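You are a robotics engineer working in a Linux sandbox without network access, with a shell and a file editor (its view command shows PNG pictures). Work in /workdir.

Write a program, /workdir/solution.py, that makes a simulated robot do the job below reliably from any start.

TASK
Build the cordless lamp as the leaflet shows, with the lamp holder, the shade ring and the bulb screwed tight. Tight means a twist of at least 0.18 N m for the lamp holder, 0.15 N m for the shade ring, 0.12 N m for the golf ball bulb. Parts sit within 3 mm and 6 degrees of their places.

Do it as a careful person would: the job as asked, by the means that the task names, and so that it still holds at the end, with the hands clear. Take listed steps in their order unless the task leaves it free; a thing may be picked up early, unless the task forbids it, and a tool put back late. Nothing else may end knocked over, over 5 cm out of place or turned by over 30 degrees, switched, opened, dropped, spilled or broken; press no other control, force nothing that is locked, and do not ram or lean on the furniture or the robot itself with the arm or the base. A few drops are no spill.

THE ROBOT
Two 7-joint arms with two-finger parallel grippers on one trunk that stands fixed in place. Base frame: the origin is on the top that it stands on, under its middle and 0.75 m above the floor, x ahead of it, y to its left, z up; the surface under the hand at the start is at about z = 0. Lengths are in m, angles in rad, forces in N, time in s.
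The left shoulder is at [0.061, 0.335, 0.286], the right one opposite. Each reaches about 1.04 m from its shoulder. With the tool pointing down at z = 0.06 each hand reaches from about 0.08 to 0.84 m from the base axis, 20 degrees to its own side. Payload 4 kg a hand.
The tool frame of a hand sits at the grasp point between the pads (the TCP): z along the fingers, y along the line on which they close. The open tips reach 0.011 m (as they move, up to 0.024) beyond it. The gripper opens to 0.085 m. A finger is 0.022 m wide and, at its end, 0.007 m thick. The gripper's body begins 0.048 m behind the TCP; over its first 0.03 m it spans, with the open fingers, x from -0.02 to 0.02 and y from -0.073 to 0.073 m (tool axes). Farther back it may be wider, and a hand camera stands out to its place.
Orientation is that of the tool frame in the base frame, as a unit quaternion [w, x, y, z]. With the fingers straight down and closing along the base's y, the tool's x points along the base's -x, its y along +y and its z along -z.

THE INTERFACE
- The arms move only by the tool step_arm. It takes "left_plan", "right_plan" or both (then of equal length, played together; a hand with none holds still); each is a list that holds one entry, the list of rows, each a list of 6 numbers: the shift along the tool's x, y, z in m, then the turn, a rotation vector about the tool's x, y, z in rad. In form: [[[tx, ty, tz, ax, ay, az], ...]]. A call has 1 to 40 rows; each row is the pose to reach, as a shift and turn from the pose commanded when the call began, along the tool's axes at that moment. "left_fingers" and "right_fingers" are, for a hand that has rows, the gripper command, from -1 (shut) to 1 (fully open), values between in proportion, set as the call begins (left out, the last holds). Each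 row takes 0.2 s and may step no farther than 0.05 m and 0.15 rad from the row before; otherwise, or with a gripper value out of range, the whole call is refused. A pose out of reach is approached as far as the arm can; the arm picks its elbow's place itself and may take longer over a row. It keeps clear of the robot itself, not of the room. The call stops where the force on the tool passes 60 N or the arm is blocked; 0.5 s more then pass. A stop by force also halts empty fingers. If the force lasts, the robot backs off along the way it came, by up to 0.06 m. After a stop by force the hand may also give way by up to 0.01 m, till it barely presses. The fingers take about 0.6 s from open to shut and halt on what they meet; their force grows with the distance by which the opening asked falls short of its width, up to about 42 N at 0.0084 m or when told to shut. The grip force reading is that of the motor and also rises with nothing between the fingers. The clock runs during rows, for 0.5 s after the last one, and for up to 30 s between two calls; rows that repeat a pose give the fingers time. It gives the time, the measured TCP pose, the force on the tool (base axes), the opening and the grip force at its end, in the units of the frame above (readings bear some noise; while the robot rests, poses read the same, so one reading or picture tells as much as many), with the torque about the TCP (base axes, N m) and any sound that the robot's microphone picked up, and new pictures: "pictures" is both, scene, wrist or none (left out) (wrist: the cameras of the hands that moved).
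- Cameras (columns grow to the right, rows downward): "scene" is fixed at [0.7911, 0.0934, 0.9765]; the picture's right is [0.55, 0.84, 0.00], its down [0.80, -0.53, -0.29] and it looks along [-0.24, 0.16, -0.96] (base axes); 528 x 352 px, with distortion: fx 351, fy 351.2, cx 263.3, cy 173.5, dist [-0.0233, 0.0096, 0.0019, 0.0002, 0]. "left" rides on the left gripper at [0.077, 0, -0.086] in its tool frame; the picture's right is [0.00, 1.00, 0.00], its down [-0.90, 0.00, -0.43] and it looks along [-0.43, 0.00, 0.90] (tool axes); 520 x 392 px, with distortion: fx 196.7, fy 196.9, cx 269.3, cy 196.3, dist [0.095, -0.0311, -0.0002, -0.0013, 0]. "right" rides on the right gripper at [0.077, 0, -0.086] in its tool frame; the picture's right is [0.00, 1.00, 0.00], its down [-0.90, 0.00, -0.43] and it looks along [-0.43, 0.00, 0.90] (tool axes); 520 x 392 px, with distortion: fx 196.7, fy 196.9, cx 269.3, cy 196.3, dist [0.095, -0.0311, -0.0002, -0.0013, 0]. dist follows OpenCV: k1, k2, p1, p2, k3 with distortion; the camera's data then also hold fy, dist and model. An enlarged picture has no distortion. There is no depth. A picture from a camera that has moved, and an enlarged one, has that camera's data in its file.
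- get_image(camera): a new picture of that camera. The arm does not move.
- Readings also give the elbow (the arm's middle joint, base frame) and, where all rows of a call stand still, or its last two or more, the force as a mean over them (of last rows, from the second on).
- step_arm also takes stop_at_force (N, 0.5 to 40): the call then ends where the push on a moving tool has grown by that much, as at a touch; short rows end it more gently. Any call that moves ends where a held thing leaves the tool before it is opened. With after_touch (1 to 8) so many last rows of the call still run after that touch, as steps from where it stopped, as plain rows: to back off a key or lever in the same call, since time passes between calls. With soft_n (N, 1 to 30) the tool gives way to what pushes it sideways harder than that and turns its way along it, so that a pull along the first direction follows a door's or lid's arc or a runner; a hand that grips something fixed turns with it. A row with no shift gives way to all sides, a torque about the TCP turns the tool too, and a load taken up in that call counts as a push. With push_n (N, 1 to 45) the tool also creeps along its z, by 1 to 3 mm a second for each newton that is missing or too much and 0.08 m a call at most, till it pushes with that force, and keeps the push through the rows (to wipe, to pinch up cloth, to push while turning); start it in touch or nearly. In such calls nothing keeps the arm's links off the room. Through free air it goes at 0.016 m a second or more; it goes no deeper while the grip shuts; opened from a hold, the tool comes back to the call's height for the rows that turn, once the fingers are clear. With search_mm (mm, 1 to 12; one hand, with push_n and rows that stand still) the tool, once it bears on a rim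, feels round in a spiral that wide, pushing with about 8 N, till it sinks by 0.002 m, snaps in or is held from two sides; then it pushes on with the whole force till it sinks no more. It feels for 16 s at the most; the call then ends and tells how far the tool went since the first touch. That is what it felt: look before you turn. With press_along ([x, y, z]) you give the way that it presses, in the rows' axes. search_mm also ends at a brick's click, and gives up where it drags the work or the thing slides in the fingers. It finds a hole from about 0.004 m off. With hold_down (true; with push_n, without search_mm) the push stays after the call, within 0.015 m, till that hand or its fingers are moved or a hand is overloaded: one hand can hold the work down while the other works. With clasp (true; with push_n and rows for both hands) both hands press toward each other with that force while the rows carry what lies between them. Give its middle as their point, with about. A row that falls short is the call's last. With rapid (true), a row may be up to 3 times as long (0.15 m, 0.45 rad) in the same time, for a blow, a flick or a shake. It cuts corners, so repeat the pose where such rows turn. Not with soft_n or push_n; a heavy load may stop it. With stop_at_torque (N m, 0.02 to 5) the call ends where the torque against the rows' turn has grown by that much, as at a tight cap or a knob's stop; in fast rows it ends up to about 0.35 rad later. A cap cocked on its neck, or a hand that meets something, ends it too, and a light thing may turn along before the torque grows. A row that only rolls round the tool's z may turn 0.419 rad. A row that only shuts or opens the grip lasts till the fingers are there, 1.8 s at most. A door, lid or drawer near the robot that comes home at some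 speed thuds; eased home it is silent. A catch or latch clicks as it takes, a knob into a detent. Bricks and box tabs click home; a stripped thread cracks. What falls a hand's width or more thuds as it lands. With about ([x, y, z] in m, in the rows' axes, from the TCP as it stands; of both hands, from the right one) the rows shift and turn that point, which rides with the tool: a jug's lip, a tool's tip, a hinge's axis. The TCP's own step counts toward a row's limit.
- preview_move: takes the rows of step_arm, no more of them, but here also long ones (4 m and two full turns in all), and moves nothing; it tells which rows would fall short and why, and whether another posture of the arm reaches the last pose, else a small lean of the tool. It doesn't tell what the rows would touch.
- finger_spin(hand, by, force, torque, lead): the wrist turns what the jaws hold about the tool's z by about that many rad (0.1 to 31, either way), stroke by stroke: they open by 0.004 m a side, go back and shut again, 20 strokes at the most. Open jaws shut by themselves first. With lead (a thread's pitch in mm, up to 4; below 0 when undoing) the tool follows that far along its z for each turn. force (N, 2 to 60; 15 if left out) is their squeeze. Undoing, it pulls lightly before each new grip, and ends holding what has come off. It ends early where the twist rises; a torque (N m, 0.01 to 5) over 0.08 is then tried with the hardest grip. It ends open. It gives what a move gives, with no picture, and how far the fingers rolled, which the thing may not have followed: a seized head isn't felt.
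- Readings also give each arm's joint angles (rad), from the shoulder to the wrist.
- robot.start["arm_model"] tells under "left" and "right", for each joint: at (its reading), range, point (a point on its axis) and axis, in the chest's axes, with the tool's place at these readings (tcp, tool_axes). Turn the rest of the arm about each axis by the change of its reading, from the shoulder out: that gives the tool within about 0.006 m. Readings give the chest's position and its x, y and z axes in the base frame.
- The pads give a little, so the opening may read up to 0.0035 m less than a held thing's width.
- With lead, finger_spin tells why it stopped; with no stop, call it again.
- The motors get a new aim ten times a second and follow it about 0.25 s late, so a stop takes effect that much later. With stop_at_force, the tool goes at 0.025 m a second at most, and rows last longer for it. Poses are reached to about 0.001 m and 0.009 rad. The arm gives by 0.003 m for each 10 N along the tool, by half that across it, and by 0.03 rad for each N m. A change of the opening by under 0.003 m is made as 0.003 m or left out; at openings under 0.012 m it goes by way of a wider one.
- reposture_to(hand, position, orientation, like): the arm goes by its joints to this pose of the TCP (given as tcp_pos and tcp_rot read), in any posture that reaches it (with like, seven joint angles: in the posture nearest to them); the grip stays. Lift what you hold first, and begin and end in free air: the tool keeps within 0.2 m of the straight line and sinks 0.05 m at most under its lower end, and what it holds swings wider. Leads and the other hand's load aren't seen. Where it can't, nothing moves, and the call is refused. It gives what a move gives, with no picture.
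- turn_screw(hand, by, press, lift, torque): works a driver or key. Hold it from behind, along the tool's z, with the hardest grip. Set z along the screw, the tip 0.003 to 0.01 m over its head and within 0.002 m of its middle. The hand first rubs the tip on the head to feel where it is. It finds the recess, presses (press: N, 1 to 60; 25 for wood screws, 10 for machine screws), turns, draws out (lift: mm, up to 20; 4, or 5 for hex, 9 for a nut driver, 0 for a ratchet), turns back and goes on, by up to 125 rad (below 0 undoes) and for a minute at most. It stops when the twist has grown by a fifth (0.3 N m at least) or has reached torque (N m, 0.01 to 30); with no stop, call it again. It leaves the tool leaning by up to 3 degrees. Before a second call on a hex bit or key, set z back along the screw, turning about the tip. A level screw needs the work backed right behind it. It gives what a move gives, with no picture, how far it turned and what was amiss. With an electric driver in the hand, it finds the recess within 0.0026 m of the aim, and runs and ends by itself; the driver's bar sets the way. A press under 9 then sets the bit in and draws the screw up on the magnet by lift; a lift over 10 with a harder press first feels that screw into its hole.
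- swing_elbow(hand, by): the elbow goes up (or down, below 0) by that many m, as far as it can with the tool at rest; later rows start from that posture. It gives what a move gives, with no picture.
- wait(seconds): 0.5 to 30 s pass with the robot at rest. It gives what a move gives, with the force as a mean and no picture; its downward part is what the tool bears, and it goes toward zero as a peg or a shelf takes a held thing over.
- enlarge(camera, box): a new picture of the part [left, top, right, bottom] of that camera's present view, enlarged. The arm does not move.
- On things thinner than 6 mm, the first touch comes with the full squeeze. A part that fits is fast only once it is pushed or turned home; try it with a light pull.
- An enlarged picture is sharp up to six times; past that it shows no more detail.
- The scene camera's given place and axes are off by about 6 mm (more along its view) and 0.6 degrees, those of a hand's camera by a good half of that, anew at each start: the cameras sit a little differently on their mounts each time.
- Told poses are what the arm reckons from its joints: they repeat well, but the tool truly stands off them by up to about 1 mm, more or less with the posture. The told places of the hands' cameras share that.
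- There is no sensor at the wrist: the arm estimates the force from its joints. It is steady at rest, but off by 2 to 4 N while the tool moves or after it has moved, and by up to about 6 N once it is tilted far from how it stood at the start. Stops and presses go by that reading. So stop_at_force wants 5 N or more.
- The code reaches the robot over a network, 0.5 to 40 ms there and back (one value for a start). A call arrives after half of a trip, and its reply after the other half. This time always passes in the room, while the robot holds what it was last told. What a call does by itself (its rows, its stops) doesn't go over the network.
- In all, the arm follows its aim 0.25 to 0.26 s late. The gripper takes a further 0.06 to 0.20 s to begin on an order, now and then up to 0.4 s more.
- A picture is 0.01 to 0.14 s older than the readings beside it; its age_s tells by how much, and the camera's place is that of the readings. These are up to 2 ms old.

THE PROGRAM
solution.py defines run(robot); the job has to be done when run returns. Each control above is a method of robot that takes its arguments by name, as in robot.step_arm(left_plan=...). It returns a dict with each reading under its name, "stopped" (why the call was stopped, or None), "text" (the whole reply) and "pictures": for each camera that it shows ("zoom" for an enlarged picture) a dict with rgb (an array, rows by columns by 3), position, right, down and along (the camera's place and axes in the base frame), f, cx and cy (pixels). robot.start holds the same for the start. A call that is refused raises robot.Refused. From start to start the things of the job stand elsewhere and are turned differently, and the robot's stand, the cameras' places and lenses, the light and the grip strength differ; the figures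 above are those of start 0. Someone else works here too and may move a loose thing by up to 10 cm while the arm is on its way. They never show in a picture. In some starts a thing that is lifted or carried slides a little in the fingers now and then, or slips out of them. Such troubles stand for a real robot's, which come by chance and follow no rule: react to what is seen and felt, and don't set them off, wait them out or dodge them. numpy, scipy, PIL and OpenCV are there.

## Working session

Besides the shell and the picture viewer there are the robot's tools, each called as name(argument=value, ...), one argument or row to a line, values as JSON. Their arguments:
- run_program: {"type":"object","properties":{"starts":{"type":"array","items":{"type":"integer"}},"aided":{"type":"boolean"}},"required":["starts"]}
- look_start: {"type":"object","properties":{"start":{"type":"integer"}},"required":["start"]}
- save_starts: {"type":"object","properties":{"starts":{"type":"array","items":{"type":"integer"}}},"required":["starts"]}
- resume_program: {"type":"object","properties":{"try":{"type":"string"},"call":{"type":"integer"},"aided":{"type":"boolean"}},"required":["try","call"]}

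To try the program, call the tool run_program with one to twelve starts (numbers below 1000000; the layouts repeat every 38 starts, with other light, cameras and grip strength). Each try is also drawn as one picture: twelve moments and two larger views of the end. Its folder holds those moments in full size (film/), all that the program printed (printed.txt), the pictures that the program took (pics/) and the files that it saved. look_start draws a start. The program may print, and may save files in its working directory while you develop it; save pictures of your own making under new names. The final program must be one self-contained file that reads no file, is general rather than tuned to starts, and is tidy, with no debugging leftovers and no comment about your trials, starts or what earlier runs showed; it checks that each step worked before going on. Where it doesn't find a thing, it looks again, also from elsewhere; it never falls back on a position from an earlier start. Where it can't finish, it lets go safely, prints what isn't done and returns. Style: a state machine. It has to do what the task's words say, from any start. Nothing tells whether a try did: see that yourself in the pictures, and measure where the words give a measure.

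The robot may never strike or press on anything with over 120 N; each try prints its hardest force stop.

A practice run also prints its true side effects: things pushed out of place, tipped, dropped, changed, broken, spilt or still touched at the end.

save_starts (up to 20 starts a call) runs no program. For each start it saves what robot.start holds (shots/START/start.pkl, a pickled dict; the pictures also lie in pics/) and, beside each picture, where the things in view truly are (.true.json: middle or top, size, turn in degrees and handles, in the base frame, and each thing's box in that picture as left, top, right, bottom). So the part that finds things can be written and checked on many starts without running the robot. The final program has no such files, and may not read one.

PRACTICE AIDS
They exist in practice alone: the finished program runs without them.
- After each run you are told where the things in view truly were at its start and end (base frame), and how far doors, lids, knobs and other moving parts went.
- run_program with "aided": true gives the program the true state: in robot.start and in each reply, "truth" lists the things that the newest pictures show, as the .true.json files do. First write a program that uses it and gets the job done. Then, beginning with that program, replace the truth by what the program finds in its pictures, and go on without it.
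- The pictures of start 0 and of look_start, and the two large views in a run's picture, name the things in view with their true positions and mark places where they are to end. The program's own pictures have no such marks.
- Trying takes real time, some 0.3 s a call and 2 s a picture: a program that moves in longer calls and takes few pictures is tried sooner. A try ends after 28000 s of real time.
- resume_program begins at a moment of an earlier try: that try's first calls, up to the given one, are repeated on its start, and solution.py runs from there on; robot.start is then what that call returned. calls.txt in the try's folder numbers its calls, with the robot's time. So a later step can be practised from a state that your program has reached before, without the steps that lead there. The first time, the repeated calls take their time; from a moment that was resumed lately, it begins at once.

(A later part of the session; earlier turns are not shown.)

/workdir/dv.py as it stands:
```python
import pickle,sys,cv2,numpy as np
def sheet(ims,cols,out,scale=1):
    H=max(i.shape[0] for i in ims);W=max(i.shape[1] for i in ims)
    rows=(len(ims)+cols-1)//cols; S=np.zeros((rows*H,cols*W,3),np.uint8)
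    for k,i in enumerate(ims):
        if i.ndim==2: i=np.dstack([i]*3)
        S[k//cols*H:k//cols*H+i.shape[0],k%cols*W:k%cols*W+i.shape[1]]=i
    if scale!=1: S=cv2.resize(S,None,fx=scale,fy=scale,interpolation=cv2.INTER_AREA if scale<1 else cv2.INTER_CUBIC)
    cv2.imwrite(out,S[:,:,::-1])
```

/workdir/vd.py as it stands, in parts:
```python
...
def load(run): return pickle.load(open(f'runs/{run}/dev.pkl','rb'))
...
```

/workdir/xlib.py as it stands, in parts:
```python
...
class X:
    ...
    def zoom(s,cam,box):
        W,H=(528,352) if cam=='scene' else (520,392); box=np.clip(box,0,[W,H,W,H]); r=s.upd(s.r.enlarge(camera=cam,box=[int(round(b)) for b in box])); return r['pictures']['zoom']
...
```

run_program(
  starts=[97,98,99,100,101,102,103,104,105,106,107,109],
)

```text
start 97: the program ran to its end; ended at 1141 s after 592 calls; force stops 0; side effects: none; picture: runs/035_start97/film.png
truly, at the start (base frame, m): lamp base middle [0.514, -0.325, 0.114], turned 13.0 degrees; foot collar middle [0.573, -0.563, 0.014], turned 50.0 degrees; large crystal ball middle [0.335, -0.52, 0.031], turned 159.0 degrees; spacer middle [0.493, -0.648, 0.011], turned 60.0 degrees; medium crystal ball middle [0.458, -0.572, 0.027], turned -165.0 degrees; spacer middle [0.43, -0.438, 0.011], turned 50.0 degrees; small crystal ball middle [0.519, -0.511, 0.022], turned -7.0 degrees; neck sleeve middle [0.495, -0.708, 0.017], turned 48.0 degrees; drum shade middle [0.693, -0.155, 0.05], turned 55.0 degrees; lamp holder middle [0.774, -0.309, 0.034], turned 55.0 degrees; shade ring middle [0.854, -0.244, 0.013], turned -5.0 degrees; golf ball bulb middle [0.898, -0.175, 0.023], turned -153.0 degrees; cordless lamp leaflet middle [0.357, -0.144,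 0.133], turned 63.0 degrees; lamp stem tray middle [0.449, -0.557, 0.008], turned 50.0 degrees; lamp shade tray middle [0.738, -0.186, 0.012], turned 55.0 degrees
truly, at the end (base frame, m): lamp base middle [0.515, -0.328, 0.114], turned -36.0 degrees; foot collar middle [0.514, -0.328, 0.029], turned -179.0 degrees; large crystal ball middle [0.514, -0.328, 0.064], turned -12.0 degrees; medium crystal ball middle [0.515, -0.328, 0.123], turned -8.0 degrees; spacer middle [0.515, -0.328, 0.096], turned -11.0 degrees; small crystal ball middle [0.515, -0.328, 0.174], turned 153.0 degrees; neck sleeve middle [0.514, -0.328, 0.203], turned 168.0 degrees; drum shade middle [0.515, -0.328, 0.262], turned 83.0 degrees; lamp holder middle [0.515, -0.328, 0.244], turned -73.0 degrees; shade ring middle [0.515, -0.328, 0.26], turned -16.0 degrees; golf ball bulb middle [0.515, -0.328, 0.282], turned -22.0 degrees
The lamp is built.

start 98: the program ran to its end; ended at 990 s after 505 calls; force stops 0; side effects: none; picture: runs/035_start98/film.png
truly, at the start (base frame, m): lamp base middle [0.398, 0.194, 0.114], turned -151.0 degrees; foot collar middle [0.611, 0.155, 0.014], turned 124.0 degrees; large crystal ball middle [0.533, -0.094, 0.031], turned 41.0 degrees; spacer middle [0.698, 0.027, 0.011], turned 124.0 degrees; medium crystal ball middle [0.574, 0.022, 0.027], turned -79.0 degrees; spacer middle [0.451, 0.052, 0.011], turned 124.0 degrees; small crystal ball middle [0.534, 0.226, 0.017], turned 54.0 degrees; neck sleeve middle [0.702, -0.038, 0.012], turned -104.0 degrees; drum shade middle [0.275, 0.436, 0.05], turned -24.0 degrees; lamp holder middle [0.455, 0.424, 0.034], turned 124.0 degrees; shade ring middle [0.41, 0.491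, 0.013], turned 124.0 degrees; golf ball bulb middle [0.4, 0.549, 0.021], turned -148.0 degrees; cordless lamp leaflet middle [0.185, 0.073, 0.133], turned 118.0 degrees; lamp shade tray middle [0.328, 0.434, 0.012], turned 124.0 degrees; lamp stem tray middle [0.57, 0.037, 0.008], turned 124.0 degrees
truly, at the end (base frame, m): lamp base middle [0.398, 0.191, 0.114], turned 165.0 degrees; foot collar middle [0.397, 0.19, 0.029], turned 34.0 degrees; large crystal ball middle [0.397, 0.191, 0.064], turned -52.0 degrees; spacer middle [0.398, 0.191, 0.151], turned 21.0 degrees; medium crystal ball middle [0.399, 0.191, 0.123], turned -129.0 degrees; spacer middle [0.397, 0.191, 0.096], turned 85.0 degrees; small crystal ball middle [0.398, 0.19, 0.174], turned 178.0 degrees; neck sleeve middle [0.399, 0.19, 0.203], turned 168.0 degrees; drum shade middle [0.398, 0.19, 0.262], turned -72.0 degrees; lamp holder middle [0.398, 0.191, 0.244], turned -2.0 degrees; shade ring middle [0.398, 0.191, 0.26], turned -5.0 degrees; golf ball bulb middle [0.398, 0.191, 0.282], turned -159.0 degrees
The lamp is built.

start 99: the program ran to its end; ended at 1102 s after 533 calls; force stops 0; side effects: none; picture: runs/035_start99/film.png
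truly, at the start (base frame, m): lamp base middle [0.352, -0.253, 0.114], turned 126.0 degrees; foot collar middle [0.424, -0.464, 0.014], turned 57.0 degrees; large crystal ball middle [0.185, -0.462, 0.031], turned 106.0 degrees; spacer middle [0.342, -0.517, 0.011], turned -6.0 degrees; medium crystal ball middle [0.292, -0.472, 0.027], turned -50.0 degrees; spacer middle [0.267, -0.356, 0.011], turned 57.0 degrees; small crystal ball middle [0.496, -0.315, 0.017], turned -170.0 degrees; neck sleeve middle [0.404, -0.549, 0.017], turned 61.0 degrees; drum shade middle [0.566, -0.025, 0.05], turned -50.0 degrees; lamp holder middle [0.614, -0.209, 0.034], turned 55.0 degrees; shade ring middle [0.659, -0.143, 0.013], turned 55.0 degrees; golf ball bulb middle [0.717, -0.114, 0.023], turned 171.0 degrees; lamp stem tray middle [0.299, -0.472, 0.008], turned 57.0 degrees; lamp shade tray middle [0.577, -0.086, 0.012], turned 55.0 degrees; teal shorts middle [0.598, 0.214, 0.036], its own corners (two of the hem, then the upper outer ends) [[0.537, 0.199, 0.006], [0.637, 0.149, 0.006], [0.637, 0.12, 0.03], [0.509, 0.166, 0.01]], the middle of its top edge [0.661, 0.156, 0.05], 19% lying open; cordless lamp leaflet middle [0.206, -0.057, 0.133], turned 50.0 degrees
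truly, at the end (base frame, m): lamp base middle [0.353, -0.254, 0.114], turned 115.0 degrees; foot collar middle [0.353, -0.254, 0.029], turned -91.0 degrees; large crystal ball middle [0.352, -0.254, 0.064], turned 52.0 degrees; spacer middle [0.353, -0.254, 0.151], turned -114.0 degrees; medium crystal ball middle [0.352, -0.255, 0.123], turned -161.0 degrees; spacer middle [0.353, -0.254, 0.096], turned 59.0 degrees; small crystal ball middle [0.353, -0.255, 0.174], turned 11.0 degrees; neck sleeve middle [0.353, -0.254, 0.203], turned 61.0 degrees; drum shade middle [0.351, -0.254, 0.262], turned -4.0 degrees; lamp holder middle [0.353, -0.254, 0.244], turned 78.0 degrees; shade ring middle [0.353, -0.254, 0.26], turned 67.0 degrees; golf ball bulb middle [0.353, -0.254, 0.282], turned -127.0 degrees
The lamp is built.

start 100: the program ran to its end; ended at 1001 s after 507 calls; force stops 0; side effects: none; picture: runs/035_start100/film.png
truly, at the start (base frame, m): lamp base middle [0.456, -0.308, 0.114], turned -146.0 degrees; foot collar middle [0.444, -0.479, 0.014], turned 55.0 degrees; large crystal ball middle [0.224, -0.406, 0.031], turned -126.0 degrees; spacer middle [0.323, -0.588, 0.011], turned 28.0 degrees; medium crystal ball middle [0.343, -0.498, 0.027], turned -135.0 degrees; spacer middle [0.29, -0.367, 0.011], turned 55.0 degrees; small crystal ball middle [0.382, -0.424, 0.022], turned -79.0 degrees; neck sleeve middle [0.321, -0.639, 0.012], turned 20.0 degrees; drum shade middle [0.563, -0.04, 0.05], turned 131.0 degrees; lamp holder middle [0.64, -0.232, 0.034], turned 54.0 degrees; shade ring middle [0.645, -0.158, 0.013], turned -126.0 degrees; golf ball bulb middle [0.698, -0.09, 0.023], turned 122.0 degrees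; lamp shade tray middle [0.606, -0.108, 0.012], turned 54.0 degrees; lamp stem tray middle [0.319, -0.484, 0.008], turned 55.0 degrees; teal shorts middle [0.634, 0.194, 0.036], its own corners (two of the hem, then the upper outer ends) [[0.573, 0.18, 0.006], [0.672, 0.128, 0.006], [0.671, 0.1, 0.03], [0.544, 0.148, 0.01]], the middle of its top edge [0.697, 0.135, 0.05], 19% lying open; cordless lamp leaflet middle [0.22, -0.093, 0.133], turned 56.0 degrees
truly, at the end (base frame, m): lamp base middle [0.458, -0.308, 0.114], turned -178.0 degrees; foot collar middle [0.458, -0.309, 0.029], turned -100.0 degrees; large crystal ball middle [0.458, -0.308, 0.064], turned 166.0 degrees; spacer middle [0.458, -0.308, 0.151], turned 86.0 degrees; medium crystal ball middle [0.457, -0.308, 0.123], turned 63.0 degrees; small crystal ball middle [0.458, -0.308, 0.174], turned 130.0 degrees; neck sleeve middle [0.458, -0.308, 0.203], turned -170.0 degrees; drum shade middle [0.457, -0.31, 0.262], turned -178.0 degrees; lamp holder middle [0.458, -0.308, 0.244], turned 173.0 degrees; shade ring middle [0.458, -0.308, 0.26], turned -89.0 degrees; golf ball bulb middle [0.458, -0.308, 0.282], turned -107.0 degrees
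The lamp is built.

start 101: the program ran to its end; ended at 1096 s after 602 calls; force stops 0; side effects: none; picture: runs/035_start101/film.png
truly, at the start (base frame, m): lamp base middle [0.496, 0.287, 0.114], turned 44.0 degrees; foot collar middle [0.685, 0.238, 0.014], turned 129.0 degrees; large crystal ball middle [0.582, 0.022, 0.031], turned -155.0 degrees; spacer middle [0.748, 0.132, 0.011], turned -112.0 degrees; medium crystal ball middle [0.653, 0.12, 0.027], turned -141.0 degrees; spacer middle [0.535, 0.122, 0.011], turned 129.0 degrees; small crystal ball middle [0.595, 0.165, 0.022], turned -87.0 degrees; neck sleeve middle [0.733, 0.18, 0.017], turned 129.0 degrees; drum shade middle [0.323, 0.42, 0.05], turned 136.0 degrees; lamp holder middle [0.488, 0.477, 0.034], turned 136.0 degrees; shade ring middle [0.348, 0.564, 0.013], turned -15.0 degrees; golf ball bulb middle [0.366, 0.613, 0.022], turned -110.0 degrees; cordless lamp leaflet middle [0.249, 0.132, 0.133], turned 132.0 degrees; lamp shade tray middle [0.361, 0.46, 0.012], turned 136.0 degrees; lamp stem tray middle [0.655, 0.117, 0.008], turned 129.0 degrees
truly, at the end (base frame, m): lamp base middle [0.501, 0.29, 0.114], turned -15.0 degrees; foot collar middle [0.501, 0.291, 0.029], turned 21.0 degrees; large crystal ball middle [0.501, 0.291, 0.064], turned 153.0 degrees; spacer middle [0.502, 0.29, 0.151], turned 172.0 degrees; medium crystal ball middle [0.501, 0.289, 0.123], turned 132.0 degrees; spacer middle [0.501, 0.29, 0.096], turned -119.0 degrees; small crystal ball middle [0.501, 0.29, 0.174], turned -124.0 degrees; neck sleeve middle [0.501, 0.29, 0.203], turned 52.0 degrees; drum shade middle [0.501, 0.288, 0.262], turned -134.0 degrees;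 lamp holder middle [0.501, 0.29, 0.244], turned -43.0 degrees; shade ring middle [0.501, 0.29, 0.26], turned 1.0 degrees; golf ball bulb middle [0.501, 0.29, 0.282], turned -22.0 degrees; cordless lamp leaflet middle [0.249, 0.132, 0.133], turned 132.0 degrees
The lamp is built.

start 102: the program ran to its end; ended at 1064 s after 558 calls; force stops 0; side effects: none; picture: runs/035_start102/film.png
truly, at the start (base frame, m): lamp base middle [0.43, 0.288, 0.114], turned 145.0 degrees; foot collar middle [0.656, 0.317, 0.014], turned 139.0 degrees; large crystal ball middle [0.56, 0.103, 0.031], turned 125.0 degrees; spacer middle [0.714, 0.21, 0.011], turned -133.0 degrees; medium crystal ball middle [0.654, 0.061, 0.027], turned 146.0 degrees; spacer middle [0.528, 0.177, 0.011], turned 139.0 degrees; small crystal ball middle [0.558, 0.231, 0.022], turned 132.0 degrees; neck sleeve middle [0.757, 0.277, 0.017], turned -87.0 degrees; drum shade middle [0.256, 0.475, 0.05], turned -89.0 degrees; lamp holder middle [0.437, 0.537, 0.034], turned 139.0 degrees; shade ring middle [0.395, 0.589, 0.013], turned -162.0 degrees; golf ball bulb middle [0.356, 0.647, 0.023], turned -58.0 degrees; cordless lamp leaflet middle [0.259, 0.132, 0.133], turned 133.0 degrees; lamp shade tray middle [0.311, 0.514, 0.012], turned 139.0 degrees; lamp stem tray middle [0.648, 0.192, 0.008], turned 139.0 degrees
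truly, at the end (base frame, m): lamp base middle [0.431, 0.287, 0.114], turned 108.0 degrees; foot collar middle [0.432, 0.287, 0.029], turned 31.0 degrees; large crystal ball middle [0.432, 0.287, 0.064], turned 103.0 degrees; spacer middle [0.432, 0.287, 0.151], turned 178.0 degrees; medium crystal ball middle [0.431, 0.286, 0.123], turned 69.0 degrees; spacer middle [0.432, 0.286, 0.096], turned -108.0 degrees; small crystal ball middle [0.432, 0.287, 0.174], turned -144.0 degrees; neck sleeve middle [0.432, 0.287, 0.203], turned 95.0 degrees; drum shade middle [0.431, 0.286, 0.262], turned -13.0 degrees; lamp holder middle [0.431, 0.287, 0.244], turned -52.0 degrees; shade ring middle [0.431, 0.287, 0.26], turned -100.0 degrees; golf ball bulb middle [0.431, 0.287, 0.282], turned -96.0 degrees; cordless lamp leaflet middle [0.259, 0.132, 0.133], turned 133.0 degrees
The lamp is built.

start 103: the program ran to its end; ended at 990 s after 507 calls; force stops 0; side effects: none; picture: runs/035_start103/film.png
truly, at the start (base frame, m): lamp base middle [0.483, -0.485, 0.114], turned -80.0 degrees; foot collar middle [0.4, -0.613, 0.014], turned 37.0 degrees; spacer middle [0.263, -0.679, 0.011], turned 179.0 degrees; medium crystal ball middle [0.28, -0.601, 0.027], turned 31.0 degrees; spacer middle [0.29, -0.459, 0.011], turned 37.0 degrees; small crystal ball middle [0.326, -0.504, 0.022], turned -162.0 degrees; neck sleeve middle [0.243, -0.754, 0.012], turned -125.0 degrees; drum shade middle [0.628, -0.271, 0.05], turned 35.0 degrees; lamp holder middle [0.653, -0.444, 0.034], turned 35.0 degrees; shade ring middle [0.714, -0.358, 0.013], turned -154.0 degrees; golf ball bulb middle [0.774, -0.319, 0.023], turned 119.0 degrees; lamp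 stem tray middle [0.28, -0.579, 0.008], turned 37.0 degrees; cordless lamp leaflet middle [0.317, -0.173, 0.133], turned 40.0 degrees; teal shorts middle [0.794, -0.036, 0.036], its own corners (two of the hem, then the upper outer ends) [[0.732, -0.029, 0.006], [0.809, -0.11, 0.006], [0.799, -0.137, 0.03], [0.694, -0.051, 0.01]], the middle of its top edge [0.834, -0.112, 0.05], 19% lying open; lamp shade tray middle [0.66, -0.316, 0.012], turned 35.0 degrees
truly, at the end (base frame, m): lamp base middle [0.485, -0.485, 0.114], turned -127.0 degrees; medium crystal ball middle [0.485, -0.485, 0.123], turned 67.0 degrees; small crystal ball middle [0.485, -0.486, 0.174], turned -171.0 degrees; neck sleeve middle [0.485, -0.486, 0.203], turned -136.0 degrees; drum shade middle [0.485, -0.485, 0.262], turned 113.0 degrees; lamp holder middle [0.485, -0.485, 0.244], turned -152.0 degrees; shade ring middle [0.485, -0.485, 0.26], turned -37.0 degrees; golf ball bulb middle [0.485, -0.485, 0.282], turned -40.0 degrees; cordless lamp leaflet middle [0.317, -0.173, 0.133], turned 40.0 degrees
The lamp is built.

start 104: the program ran to its end; ended at 1007 s after 515 calls; force stops 0; side effects: none; picture: runs/035_start104/film.png
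truly, at the start (base frame, m): lamp base middle [0.397, -0.441, 0.114], turned -73.0 degrees; foot collar middle [0.315, -0.587, 0.014], turned 42.0 degrees; large crystal ball middle [0.132, -0.495, 0.031], turned 42.0 degrees; spacer middle [0.201, -0.636, 0.011], turned 20.0 degrees; medium crystal ball middle [0.102, -0.599, 0.027], turned 102.0 degrees; spacer middle [0.191, -0.442, 0.011], turned 42.0 degrees; small crystal ball middle [0.218, -0.493, 0.022], turned -63.0 degrees; neck sleeve middle [0.186, -0.76, 0.012], turned -53.0 degrees; drum shade middle [0.502, -0.213, 0.05], turned 41.0 degrees; lamp holder middle [0.544, -0.383, 0.034], turned 41.0 degrees; shade ring middle [0.632, -0.353, 0.013], turned -19.0 degrees; golf ball bulb middle [0.628, -0.262, 0.023], turned 138.0 degrees; cordless lamp leaflet middle [0.255, -0.105, 0.133], turned 34.0 degrees; teal shorts middle [0.658, 0.023, 0.036], its own corners (two of the hem, then the upper outer ends) [[0.595, 0.024, 0.006], [0.679, -0.05, 0.006], [0.671, -0.078, 0.03], [0.559, -0.001, 0.01]], the middle of its top edge [0.704, -0.05, 0.05], 19% lying open; lamp shade tray middle [0.538, -0.255, 0.012], turned 41.0 degrees; lamp stem tray middle [0.192, -0.562, 0.008], turned 42.0 degrees
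truly, at the end (base frame, m): lamp base middle [0.4, -0.442, 0.114], turned -121.0 degrees; large crystal ball middle [0.4, -0.443, 0.064], turned -32.0 degrees; medium crystal ball middle [0.4, -0.441, 0.123], turned 114.0 degrees; small crystal ball middle [0.399, -0.443, 0.174], turned -114.0 degrees; neck sleeve middle [0.4, -0.441, 0.203], turned -64.0 degrees; drum shade middle [0.4, -0.443, 0.262], turned 121.0 degrees; lamp holder middle [0.4, -0.442, 0.244], turned -91.0 degrees; shade ring middle [0.4, -0.442, 0.26], turned 34.0 degrees; golf ball bulb middle [0.4, -0.442, 0.282], turned 35.0 degrees
The lamp is built.

start 105: the program ran to its end; ended at 993 s after 524 calls; force stops 0; side effects: none; picture: runs/035_start105/film.png
truly, at the start (base frame, m): lamp base middle [0.456, 0.314, 0.114], turned -30.0 degrees; foot collar middle [0.645, 0.338, 0.014], turned 146.0 degrees; large crystal ball middle [0.652, 0.131, 0.031], turned -125.0 degrees; spacer middle [0.774, 0.251, 0.011], turned 146.0 degrees; medium crystal ball middle [0.737, 0.199, 0.027], turned 78.0 degrees; spacer middle [0.535, 0.182, 0.011], turned 146.0 degrees; small crystal ball middle [0.598, 0.205, 0.022], turned 35.0 degrees; neck sleeve middle [0.775, 0.323, 0.012], turned 118.0 degrees; drum shade middle [0.243, 0.426, 0.05], turned -89.0 degrees; lamp holder middle [0.4, 0.529, 0.034], turned 146.0 degrees; shade ring middle [0.333, 0.573, 0.013], turned 146.0 degrees; golf ball bulb middle [0.239, 0.604, 0.023], turned 142.0 degrees; cordless lamp leaflet middle [0.272, 0.112, 0.133], turned 141.0 degrees; lamp shade tray middle [0.278, 0.49, 0.012], turned 146.0 degrees; lamp stem tray middle [0.652, 0.213, 0.008], turned 146.0 degrees
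truly, at the end (base frame, m): lamp base middle [0.454, 0.31, 0.114], turned -54.0 degrees; foot collar middle [0.454, 0.31, 0.029], turned 105.0 degrees; large crystal ball middle [0.454, 0.31, 0.064], turned -177.0 degrees; spacer middle [0.455, 0.31, 0.151], turned 27.0 degrees; medium crystal ball middle [0.454, 0.311, 0.123], turned 46.0 degrees; spacer middle [0.454, 0.31, 0.096], turned 173.0 degrees; small crystal ball middle [0.455, 0.31, 0.174], turned 15.0 degrees; neck sleeve middle [0.454, 0.31, 0.203], turned -46.0 degrees; drum shade middle [0.455, 0.31, 0.262], turned 68.0 degrees; lamp holder middle [0.454, 0.31, 0.244], turned -83.0 degrees; shade ring middle [0.454, 0.31, 0.26], turned -147.0 degrees; golf ball bulb middle [0.454, 0.31, 0.282], turned -26.0 degrees
The lamp is built.

start 106: the program ran to its end; ended at 1023 s after 527 calls; force stops 0; side effects: none; picture: runs/035_start106/film.png
truly, at the start (base frame, m): lamp base middle [0.486, 0.279, 0.114], turned -53.0 degrees; foot collar middle [0.63, 0.217, 0.014], turned 134.0 degrees; large crystal ball middle [0.581, 0.081, 0.031], turned 143.0 degrees; spacer middle [0.667, 0.116, 0.011], turned -22.0 degrees; medium crystal ball middle [0.649, 0.011, 0.027], turned -18.0 degrees; spacer middle [0.49, 0.089, 0.011], turned 134.0 degrees; small crystal ball middle [0.532, 0.148, 0.022], turned -57.0 degrees; neck sleeve middle [0.762, 0.047, 0.012], turned 17.0 degrees; drum shade middle [0.268, 0.428, 0.05], turned 30.0 degrees; lamp holder middle [0.442, 0.457, 0.034], turned 137.0 degrees; shade ring middle [0.384, 0.512, 0.013], turned 137.0 degrees; golf ball bulb middle [0.368, 0.587, 0.023], turned -89.0 degrees; cordless lamp leaflet middle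 [0.222, 0.075, 0.133], turned 128.0 degrees; lamp shade tray middle [0.315, 0.438, 0.012], turned 137.0 degrees; lamp stem tray middle [0.61, 0.093, 0.008], turned 134.0 degrees
truly, at the end (base frame, m): lamp base middle [0.489, 0.279, 0.114], turned -94.0 degrees; foot collar middle [0.488, 0.279, 0.029], turned 64.0 degrees; large crystal ball middle [0.488, 0.278, 0.064], turned 84.0 degrees; medium crystal ball middle [0.489, 0.279, 0.123], turned -74.0 degrees; spacer middle [0.488, 0.279, 0.096], turned -116.0 degrees; small crystal ball middle [0.488, 0.278, 0.174], turned -158.0 degrees; neck sleeve middle [0.489, 0.278, 0.203], turned 83.0 degrees; drum shade middle [0.489, 0.279, 0.262], turned 144.0 degrees; lamp holder middle [0.489, 0.279, 0.244], turned -140.0 degrees; shade ring middle [0.489, 0.279, 0.26], turned 42.0 degrees; golf ball bulb middle [0.489, 0.279, 0.282], turned 79.0 degrees
The lamp is built.

start 107: the program ran to its end; ended at 1002 s after 512 calls; force stops 0; side effects: none; picture: runs/035_start107/film.png
truly, at the start (base frame, m): lamp base middle [0.374, -0.273, 0.114], turned -63.0 degrees; foot collar middle [0.415, -0.496, 0.014], turned 52.0 degrees; large crystal ball middle [0.193, -0.46, 0.031], turned -64.0 degrees; spacer middle [0.339, -0.586, 0.011], turned -42.0 degrees; medium crystal ball middle [0.301, -0.546, 0.027], turned 154.0 degrees; spacer middle [0.268, -0.376, 0.011], turned 52.0 degrees; small crystal ball middle [0.358, -0.466, 0.022], turned -165.0 degrees; neck sleeve middle [0.421, -0.597, 0.012], turned -74.0 degrees; drum shade middle [0.545, -0.057, 0.05], turned 167.0 degrees; lamp holder middle [0.617, -0.253, 0.034], turned 53.0 degrees; shade ring middle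 [0.685, -0.206, 0.013], turned 94.0 degrees; golf ball bulb middle [0.716, -0.153, 0.022], turned -115.0 degrees; cordless lamp leaflet middle [0.23, -0.096, 0.133], turned 53.0 degrees; lamp stem tray middle [0.29, -0.494, 0.008], turned 52.0 degrees; lamp shade tray middle [0.585, -0.129, 0.012], turned 53.0 degrees; teal shorts middle [0.619, 0.171, 0.036], its own corners (two of the hem, then the upper outer ends) [[0.558, 0.159, 0.006], [0.656, 0.105, 0.006], [0.654, 0.076, 0.03], [0.528, 0.127, 0.01]], the middle of its top edge [0.68, 0.111, 0.05], 19% lying open
truly, at the end (base frame, m): lamp base middle [0.375, -0.273, 0.114], turned -119.0 degrees; foot collar middle [0.375, -0.273, 0.029], turned -3.0 degrees; large crystal ball middle [0.375, -0.274, 0.064], turned -131.0 degrees; spacer middle [0.374, -0.274, 0.151], turned 137.0 degrees; medium crystal ball middle [0.375, -0.274, 0.123], turned 9.0 degrees; spacer middle [0.374, -0.274, 0.096], turned 10.0 degrees; small crystal ball middle [0.375, -0.274, 0.174], turned 143.0 degrees; neck sleeve middle [0.375, -0.274, 0.203], turned 172.0 degrees; drum shade middle [0.374, -0.274, 0.262], turned 118.0 degrees; lamp holder middle [0.375, -0.273, 0.244], turned -111.0 degrees; shade ring middle [0.375, -0.273, 0.26], turned -74.0 degrees; golf ball bulb middle [0.375, -0.273, 0.282], turned 25.0 degrees
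The lamp is built.

start 109: the program ran to its end; ended at 983 s after 530 calls; force stops 0; side effects: none; picture: runs/035_start109/film.png
truly, at the start (base frame, m): lamp base middle [0.494, 0.279, 0.114], turned 114.0 degrees; foot collar middle [0.68, 0.288, 0.014], turned 139.0 degrees; large crystal ball middle [0.661, 0.101, 0.031], turned 39.0 degrees; spacer middle [0.796, 0.185, 0.011], turned 139.0 degrees; medium crystal ball middle [0.716, 0.156, 0.027], turned 128.0 degrees; spacer middle [0.551, 0.148, 0.011], turned 139.0 degrees; small crystal ball middle [0.638, 0.185, 0.022], turned 14.0 degrees; neck sleeve middle [0.764, 0.231, 0.017], turned -123.0 degrees; drum shade middle [0.309, 0.438, 0.05], turned -22.0 degrees; lamp holder middle [0.473, 0.524, 0.034], turned 139.0 degrees; shade ring middle [0.438, 0.577, 0.013], turned -132.0 degrees; golf ball bulb middle [0.312, 0.626, 0.023], turned -30.0 degrees; cordless lamp leaflet middle [0.297, 0.11, 0.133], turned 133.0 degrees; lamp shade tray middle [0.347, 0.501, 0.012], turned 139.0 degrees; lamp stem tray middle [0.67, 0.163, 0.008], turned 139.0 degrees
truly, at the end (base frame, m): lamp base middle [0.494, 0.278, 0.114], turned 103.0 degrees; foot collar middle [0.494, 0.277, 0.029], turned 81.0 degrees; large crystal ball middle [0.495, 0.278, 0.064], turned 47.0 degrees; spacer middle [0.495, 0.278, 0.151], turned 91.0 degrees; medium crystal ball middle [0.495, 0.279, 0.123], turned 77.0 degrees; spacer middle [0.494, 0.278, 0.096], turned 137.0 degrees; small crystal ball middle [0.494, 0.279, 0.174], turned 15.0 degrees; neck sleeve middle [0.494, 0.279, 0.203], turned 128.0 degrees; drum shade middle [0.494, 0.278, 0.262], turned 105.0 degrees; lamp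 holder middle [0.494, 0.278, 0.244], turned 29.0 degrees; shade ring middle [0.494, 0.278, 0.26], turned -144.0 degrees; golf ball bulb middle [0.494, 0.278, 0.282], turned 178.0 degrees
The lamp is built.
```

```bash
cd /workdir; ls runs/035_start97/film | tr '\n' ' '; cat ps.py; for r in runs/035_*; do echo -n "$(basename $r | cut -c10-):$(ls $r/pics/*.png | wc -l) "; done; python3 - <<'E'
from vd import *
ims=[]
for n in (97,98,99,100,101,102,103,104,105,106,107,109):
    im=cv2.imread(f'runs/035_start{n}/film.png')[...,::-1]; h,w=im.shape[:2]
    if n==97: print(im.shape)
    f=sorted(glob.glob(f'runs/035_start{n}/film/*'))[-1]; im=cv2.resize(cv2.imread(f)[...,::-1],(390,290),interpolation=cv2.INTER_AREA).copy(); cv2.putText(im,str(n),(4,280),0,.6,(255,255,0),2); ims.append(im)
sheet(ims,4,'v/a.png',1.0)
E
```

```text
00_0s.png 01_38s.png 02_80s.png 03_121s.png 04_177s.png 05_258s.png 06_411s.png 07_569s.png 08_742s.png 09_873s.png 10_1023s.png 11_1141s.png # ps.py RUN lo hi out cols [kind]: sheet of a run's pictures
from vd import *
run,lo,hi,out,cols=sys.argv[1:6]; kind=sys.argv[6] if len(sys.argv)>6 else 'zoom'
ims=[]
for f in sorted(glob.glob(f'runs/{run}/pics/*{kind}.png')):
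    n=f.split('/')[-1]
    if int(lo)<=int(n[:3])<=int(hi):
        im=cv2.resize(cv2.imread(f)[...,::-1],(390,294),interpolation=cv2.INTER_AREA); cv2.putText(im,n[:-4],(5,15),0,.5,(255,255,0),1); ims.append(im)
sheet(ims,int(cols),out,1.0)
100:113 101:129 102:121 103:112 104:113 105:115 106:117 107:116 109:119 97:128 98:115 99:120 (1000, 1280, 3)
```

View /workdir/v/a.png

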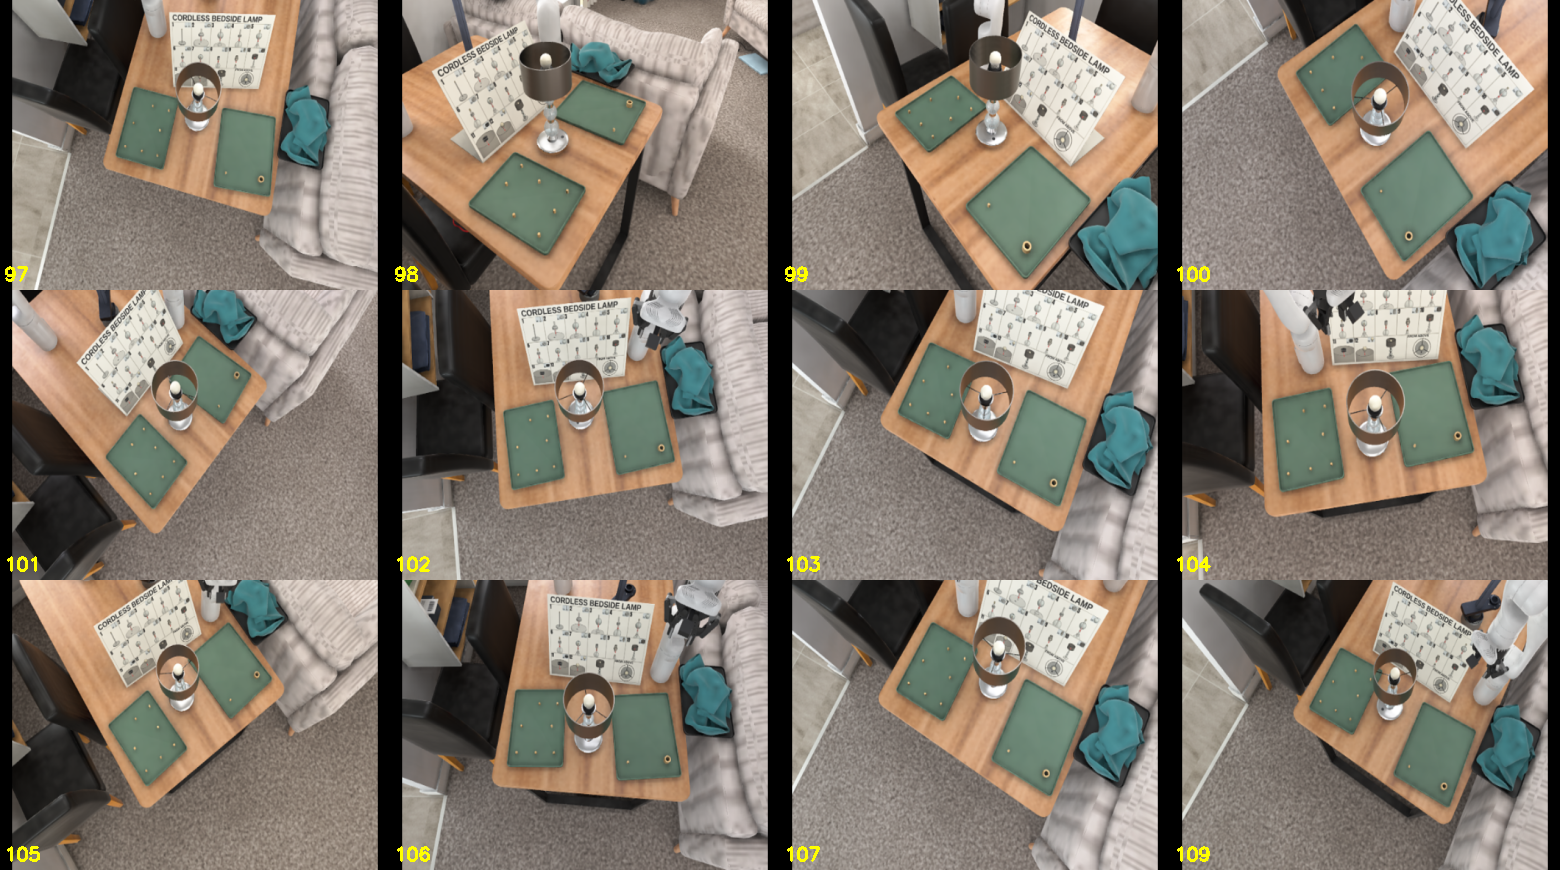

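```bash
cd /workdir && cat > sq.py <<'E'
# sq.py PREFIX: the pictures of final runs as a sequence: call number of each scan, then l/h for close looks with the camera low/high
import json,glob,sys
for r in sorted(glob.glob(f'runs/{sys.argv[1]}_*'),key=lambda r:int(r.split('start')[1])):
    fs=sorted(glob.glob(r+'/pics/*.png')); out=''
    for f,g in zip(fs,fs[1:]+['zoom']):
        n=f.split('/')[-1]
        if 'zoom' not in n: continue
        d=json.load(open(f[:-4]+'.json')); d=d.get('camera',d)
        out+=' '+str(int(n[:3])) if 'zoom' not in g else 'l' if d['position'][2]<.262 else 'h'
    w=out.split(); i=next(i for i,x in enumerate(w) if i and not x.isdigit()); print(r.split('start')[1],':',*w[i:])
E
python3 sq.py 035
```

```text
97 : 71llhhh 107llhhh 139llhhh 168llhhh 199llhhh 231llhhhh 263llhhh 293llhhhhhh 400l 407 411llhhh 453ll 470llhhhhh 550ll 568llhhhhhhh
98 : 69llhhh 102llhhh 133llhhh 162llhhh 190llhhh 220llhhhh 253llhhh 281llhhhhhh 377llhhh 405llhhhhh 476llhhhhhhh
99 : 69lllllllhhh 119llhhh 150llhhh 178llhhhh 211llhhh 242llhhh 271llhhh 299llhhhhhh 398llhhh 429llhhhhh 505llhhhhhhh
100 : 62llhhh 99llhhh 131llhhh 161llhhhh 194llhhh 223llhhh 251llhhh 281llhhhhhh 379llhhh 406llhhhhh 476llhhhhhhh
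101 : 67llhhhh 102llhhh 132llhhh 162llhhhhh 196llhhh 224llhhhhhh 321llhhh 348llhhh 376llhhhhhh 472llhhhhh 504llhhhhh 575llhhhhhhh
102 : 67llhhh 100llhhh 130llhhh 162llhhh 191llhhh 220llhhh 249llhhh 277llhhhhhhhh 419l 427 431llhhh 458llhhhhh 528llhhhhhhh
103 : 62llhhh 98llhhh 132llhhh 162llhhh 192llhhh 220llhhh 248llhhh 276llhhhhhh 376llhhh 404llhhhhh 478llhhhhhhh
104 : 64llhhh 96llhhh 128llhhh 159llhhhh 191llhhh 222llhhh 250llhhh 278llhhhhhh 385llhhh 413llhhhhh 486llhhhhhhh
105 : 65llhhh 98llhhh 129llhhh 158llhhh 187llhhh 216llhhhh 246llhhh 277llhhhhhh 385llhhh 414llhhhhh 493llhhhhhhh
106 : 62llhhh 95l 104 109llhhh 139llhhh 169llhhh 199llhhh 230llhhh 259llhhh 288llhhhhhh 397llhhh 425llhhhhh 498llhhhhhhh
107 : 68llhhh 104llhhhhh 138llhhh 167llhhh 198llhhh 229llhhh 256llhhh 284llhhhhhh 377llhhh 404llhhhhh 483llhhhhhhh
109 : 65llhhh 98llhhh 129llhhh 158llhhh 188llhhh 216llhhh 244llhhh 273llhhhhhh 371l 378 383llhhh 424llhhhhh 497llhhhhhhh
```

```bash
cd /workdir && python3 - <<'E'
from vd import *
ims=[]
for run,lo,hi in ((99,69,104),(101,224,336),(97,400,412),(102,419,432),(106,95,110),(109,371,384)):
    for f in sorted(glob.glob(f'runs/035_start{run}/pics/*zoom.png')):
        n=f.split('/')[-1]
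        if lo<=int(n[:3])<=hi:
            im=cv2.resize(cv2.imread(f)[...,::-1],(260,196),interpolation=cv2.INTER_AREA); cv2.putText(im,f'{run}/{n[:3]}',(5,15),0,.5,(255,255,0),1); ims.append(im)
print(len(ims)); sheet(ims,7,'v/a.png',1.0)
E
```

```text
40
```

View /workdir/v/a.png

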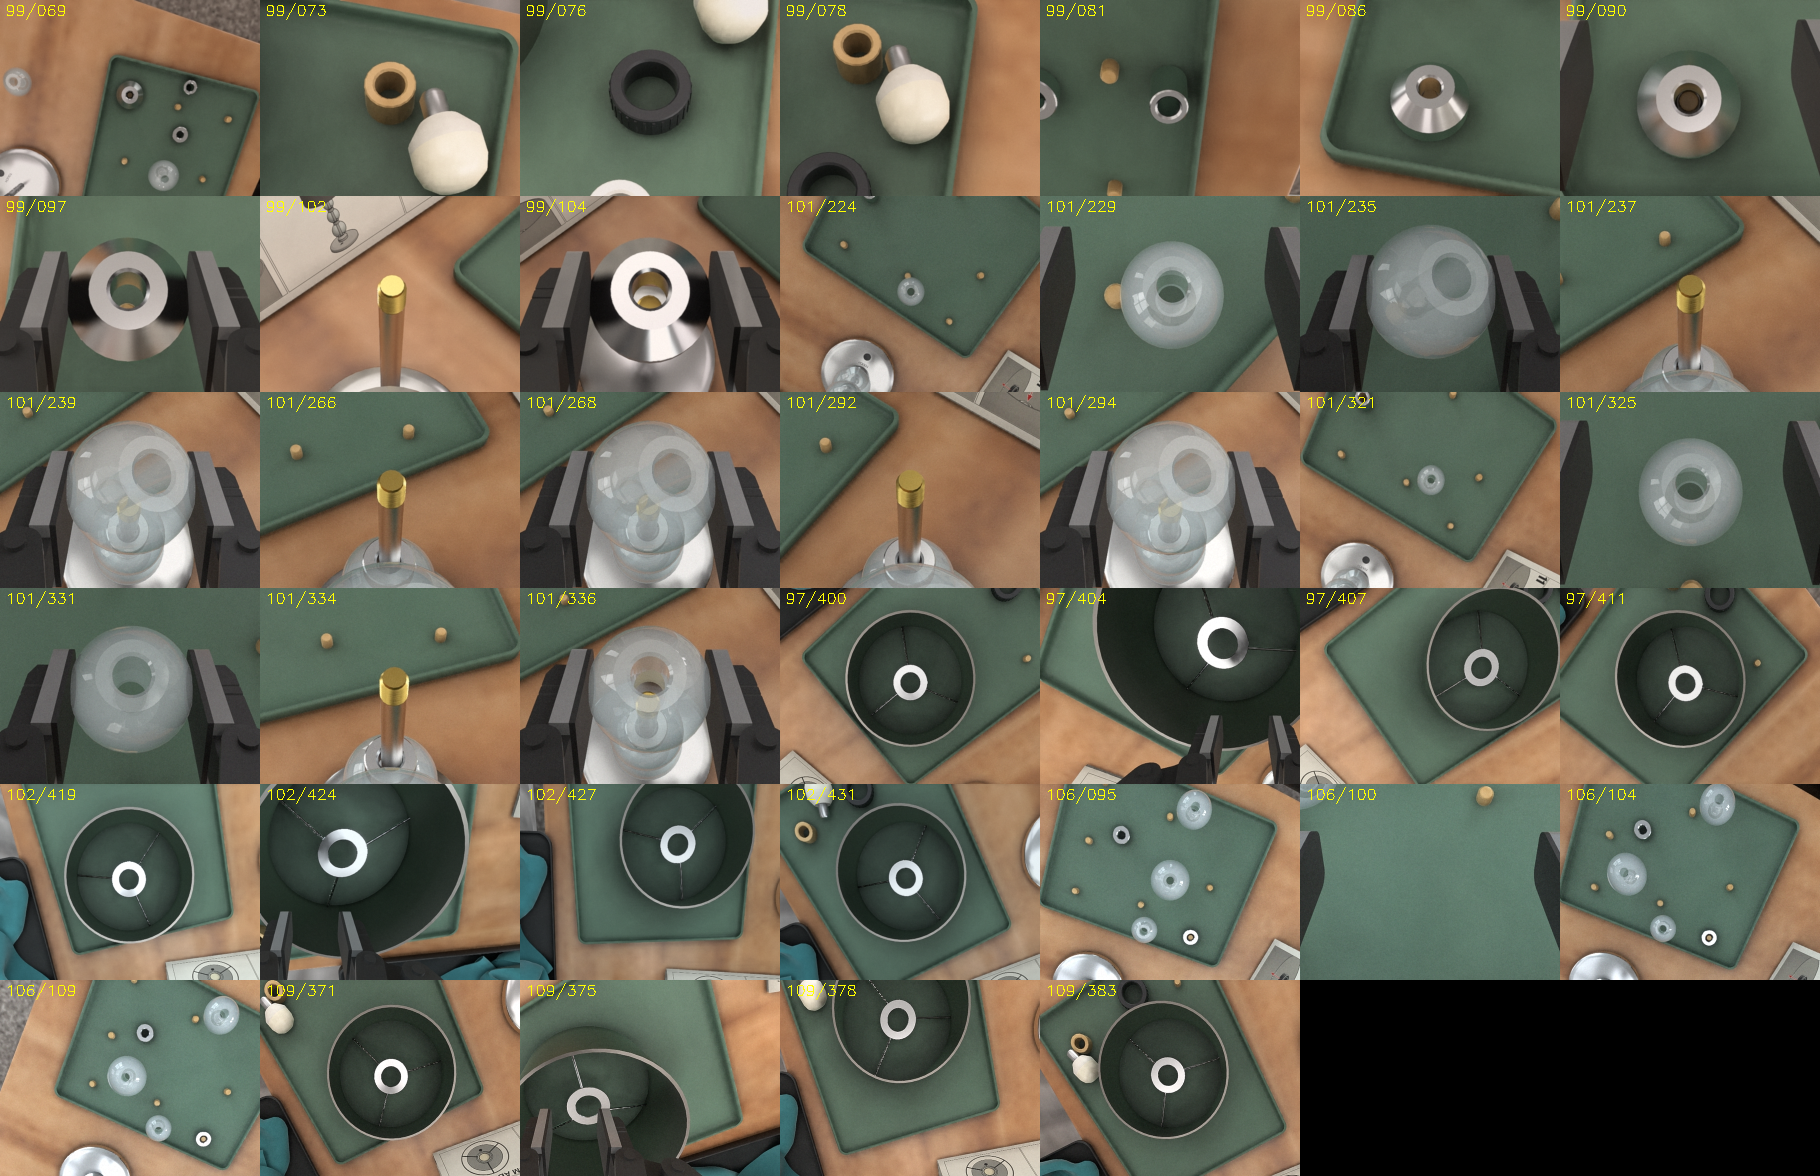

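```bash
cd /workdir; cmp solution.py runs/035_start97/solution.py && echo same
```

```text
same
```

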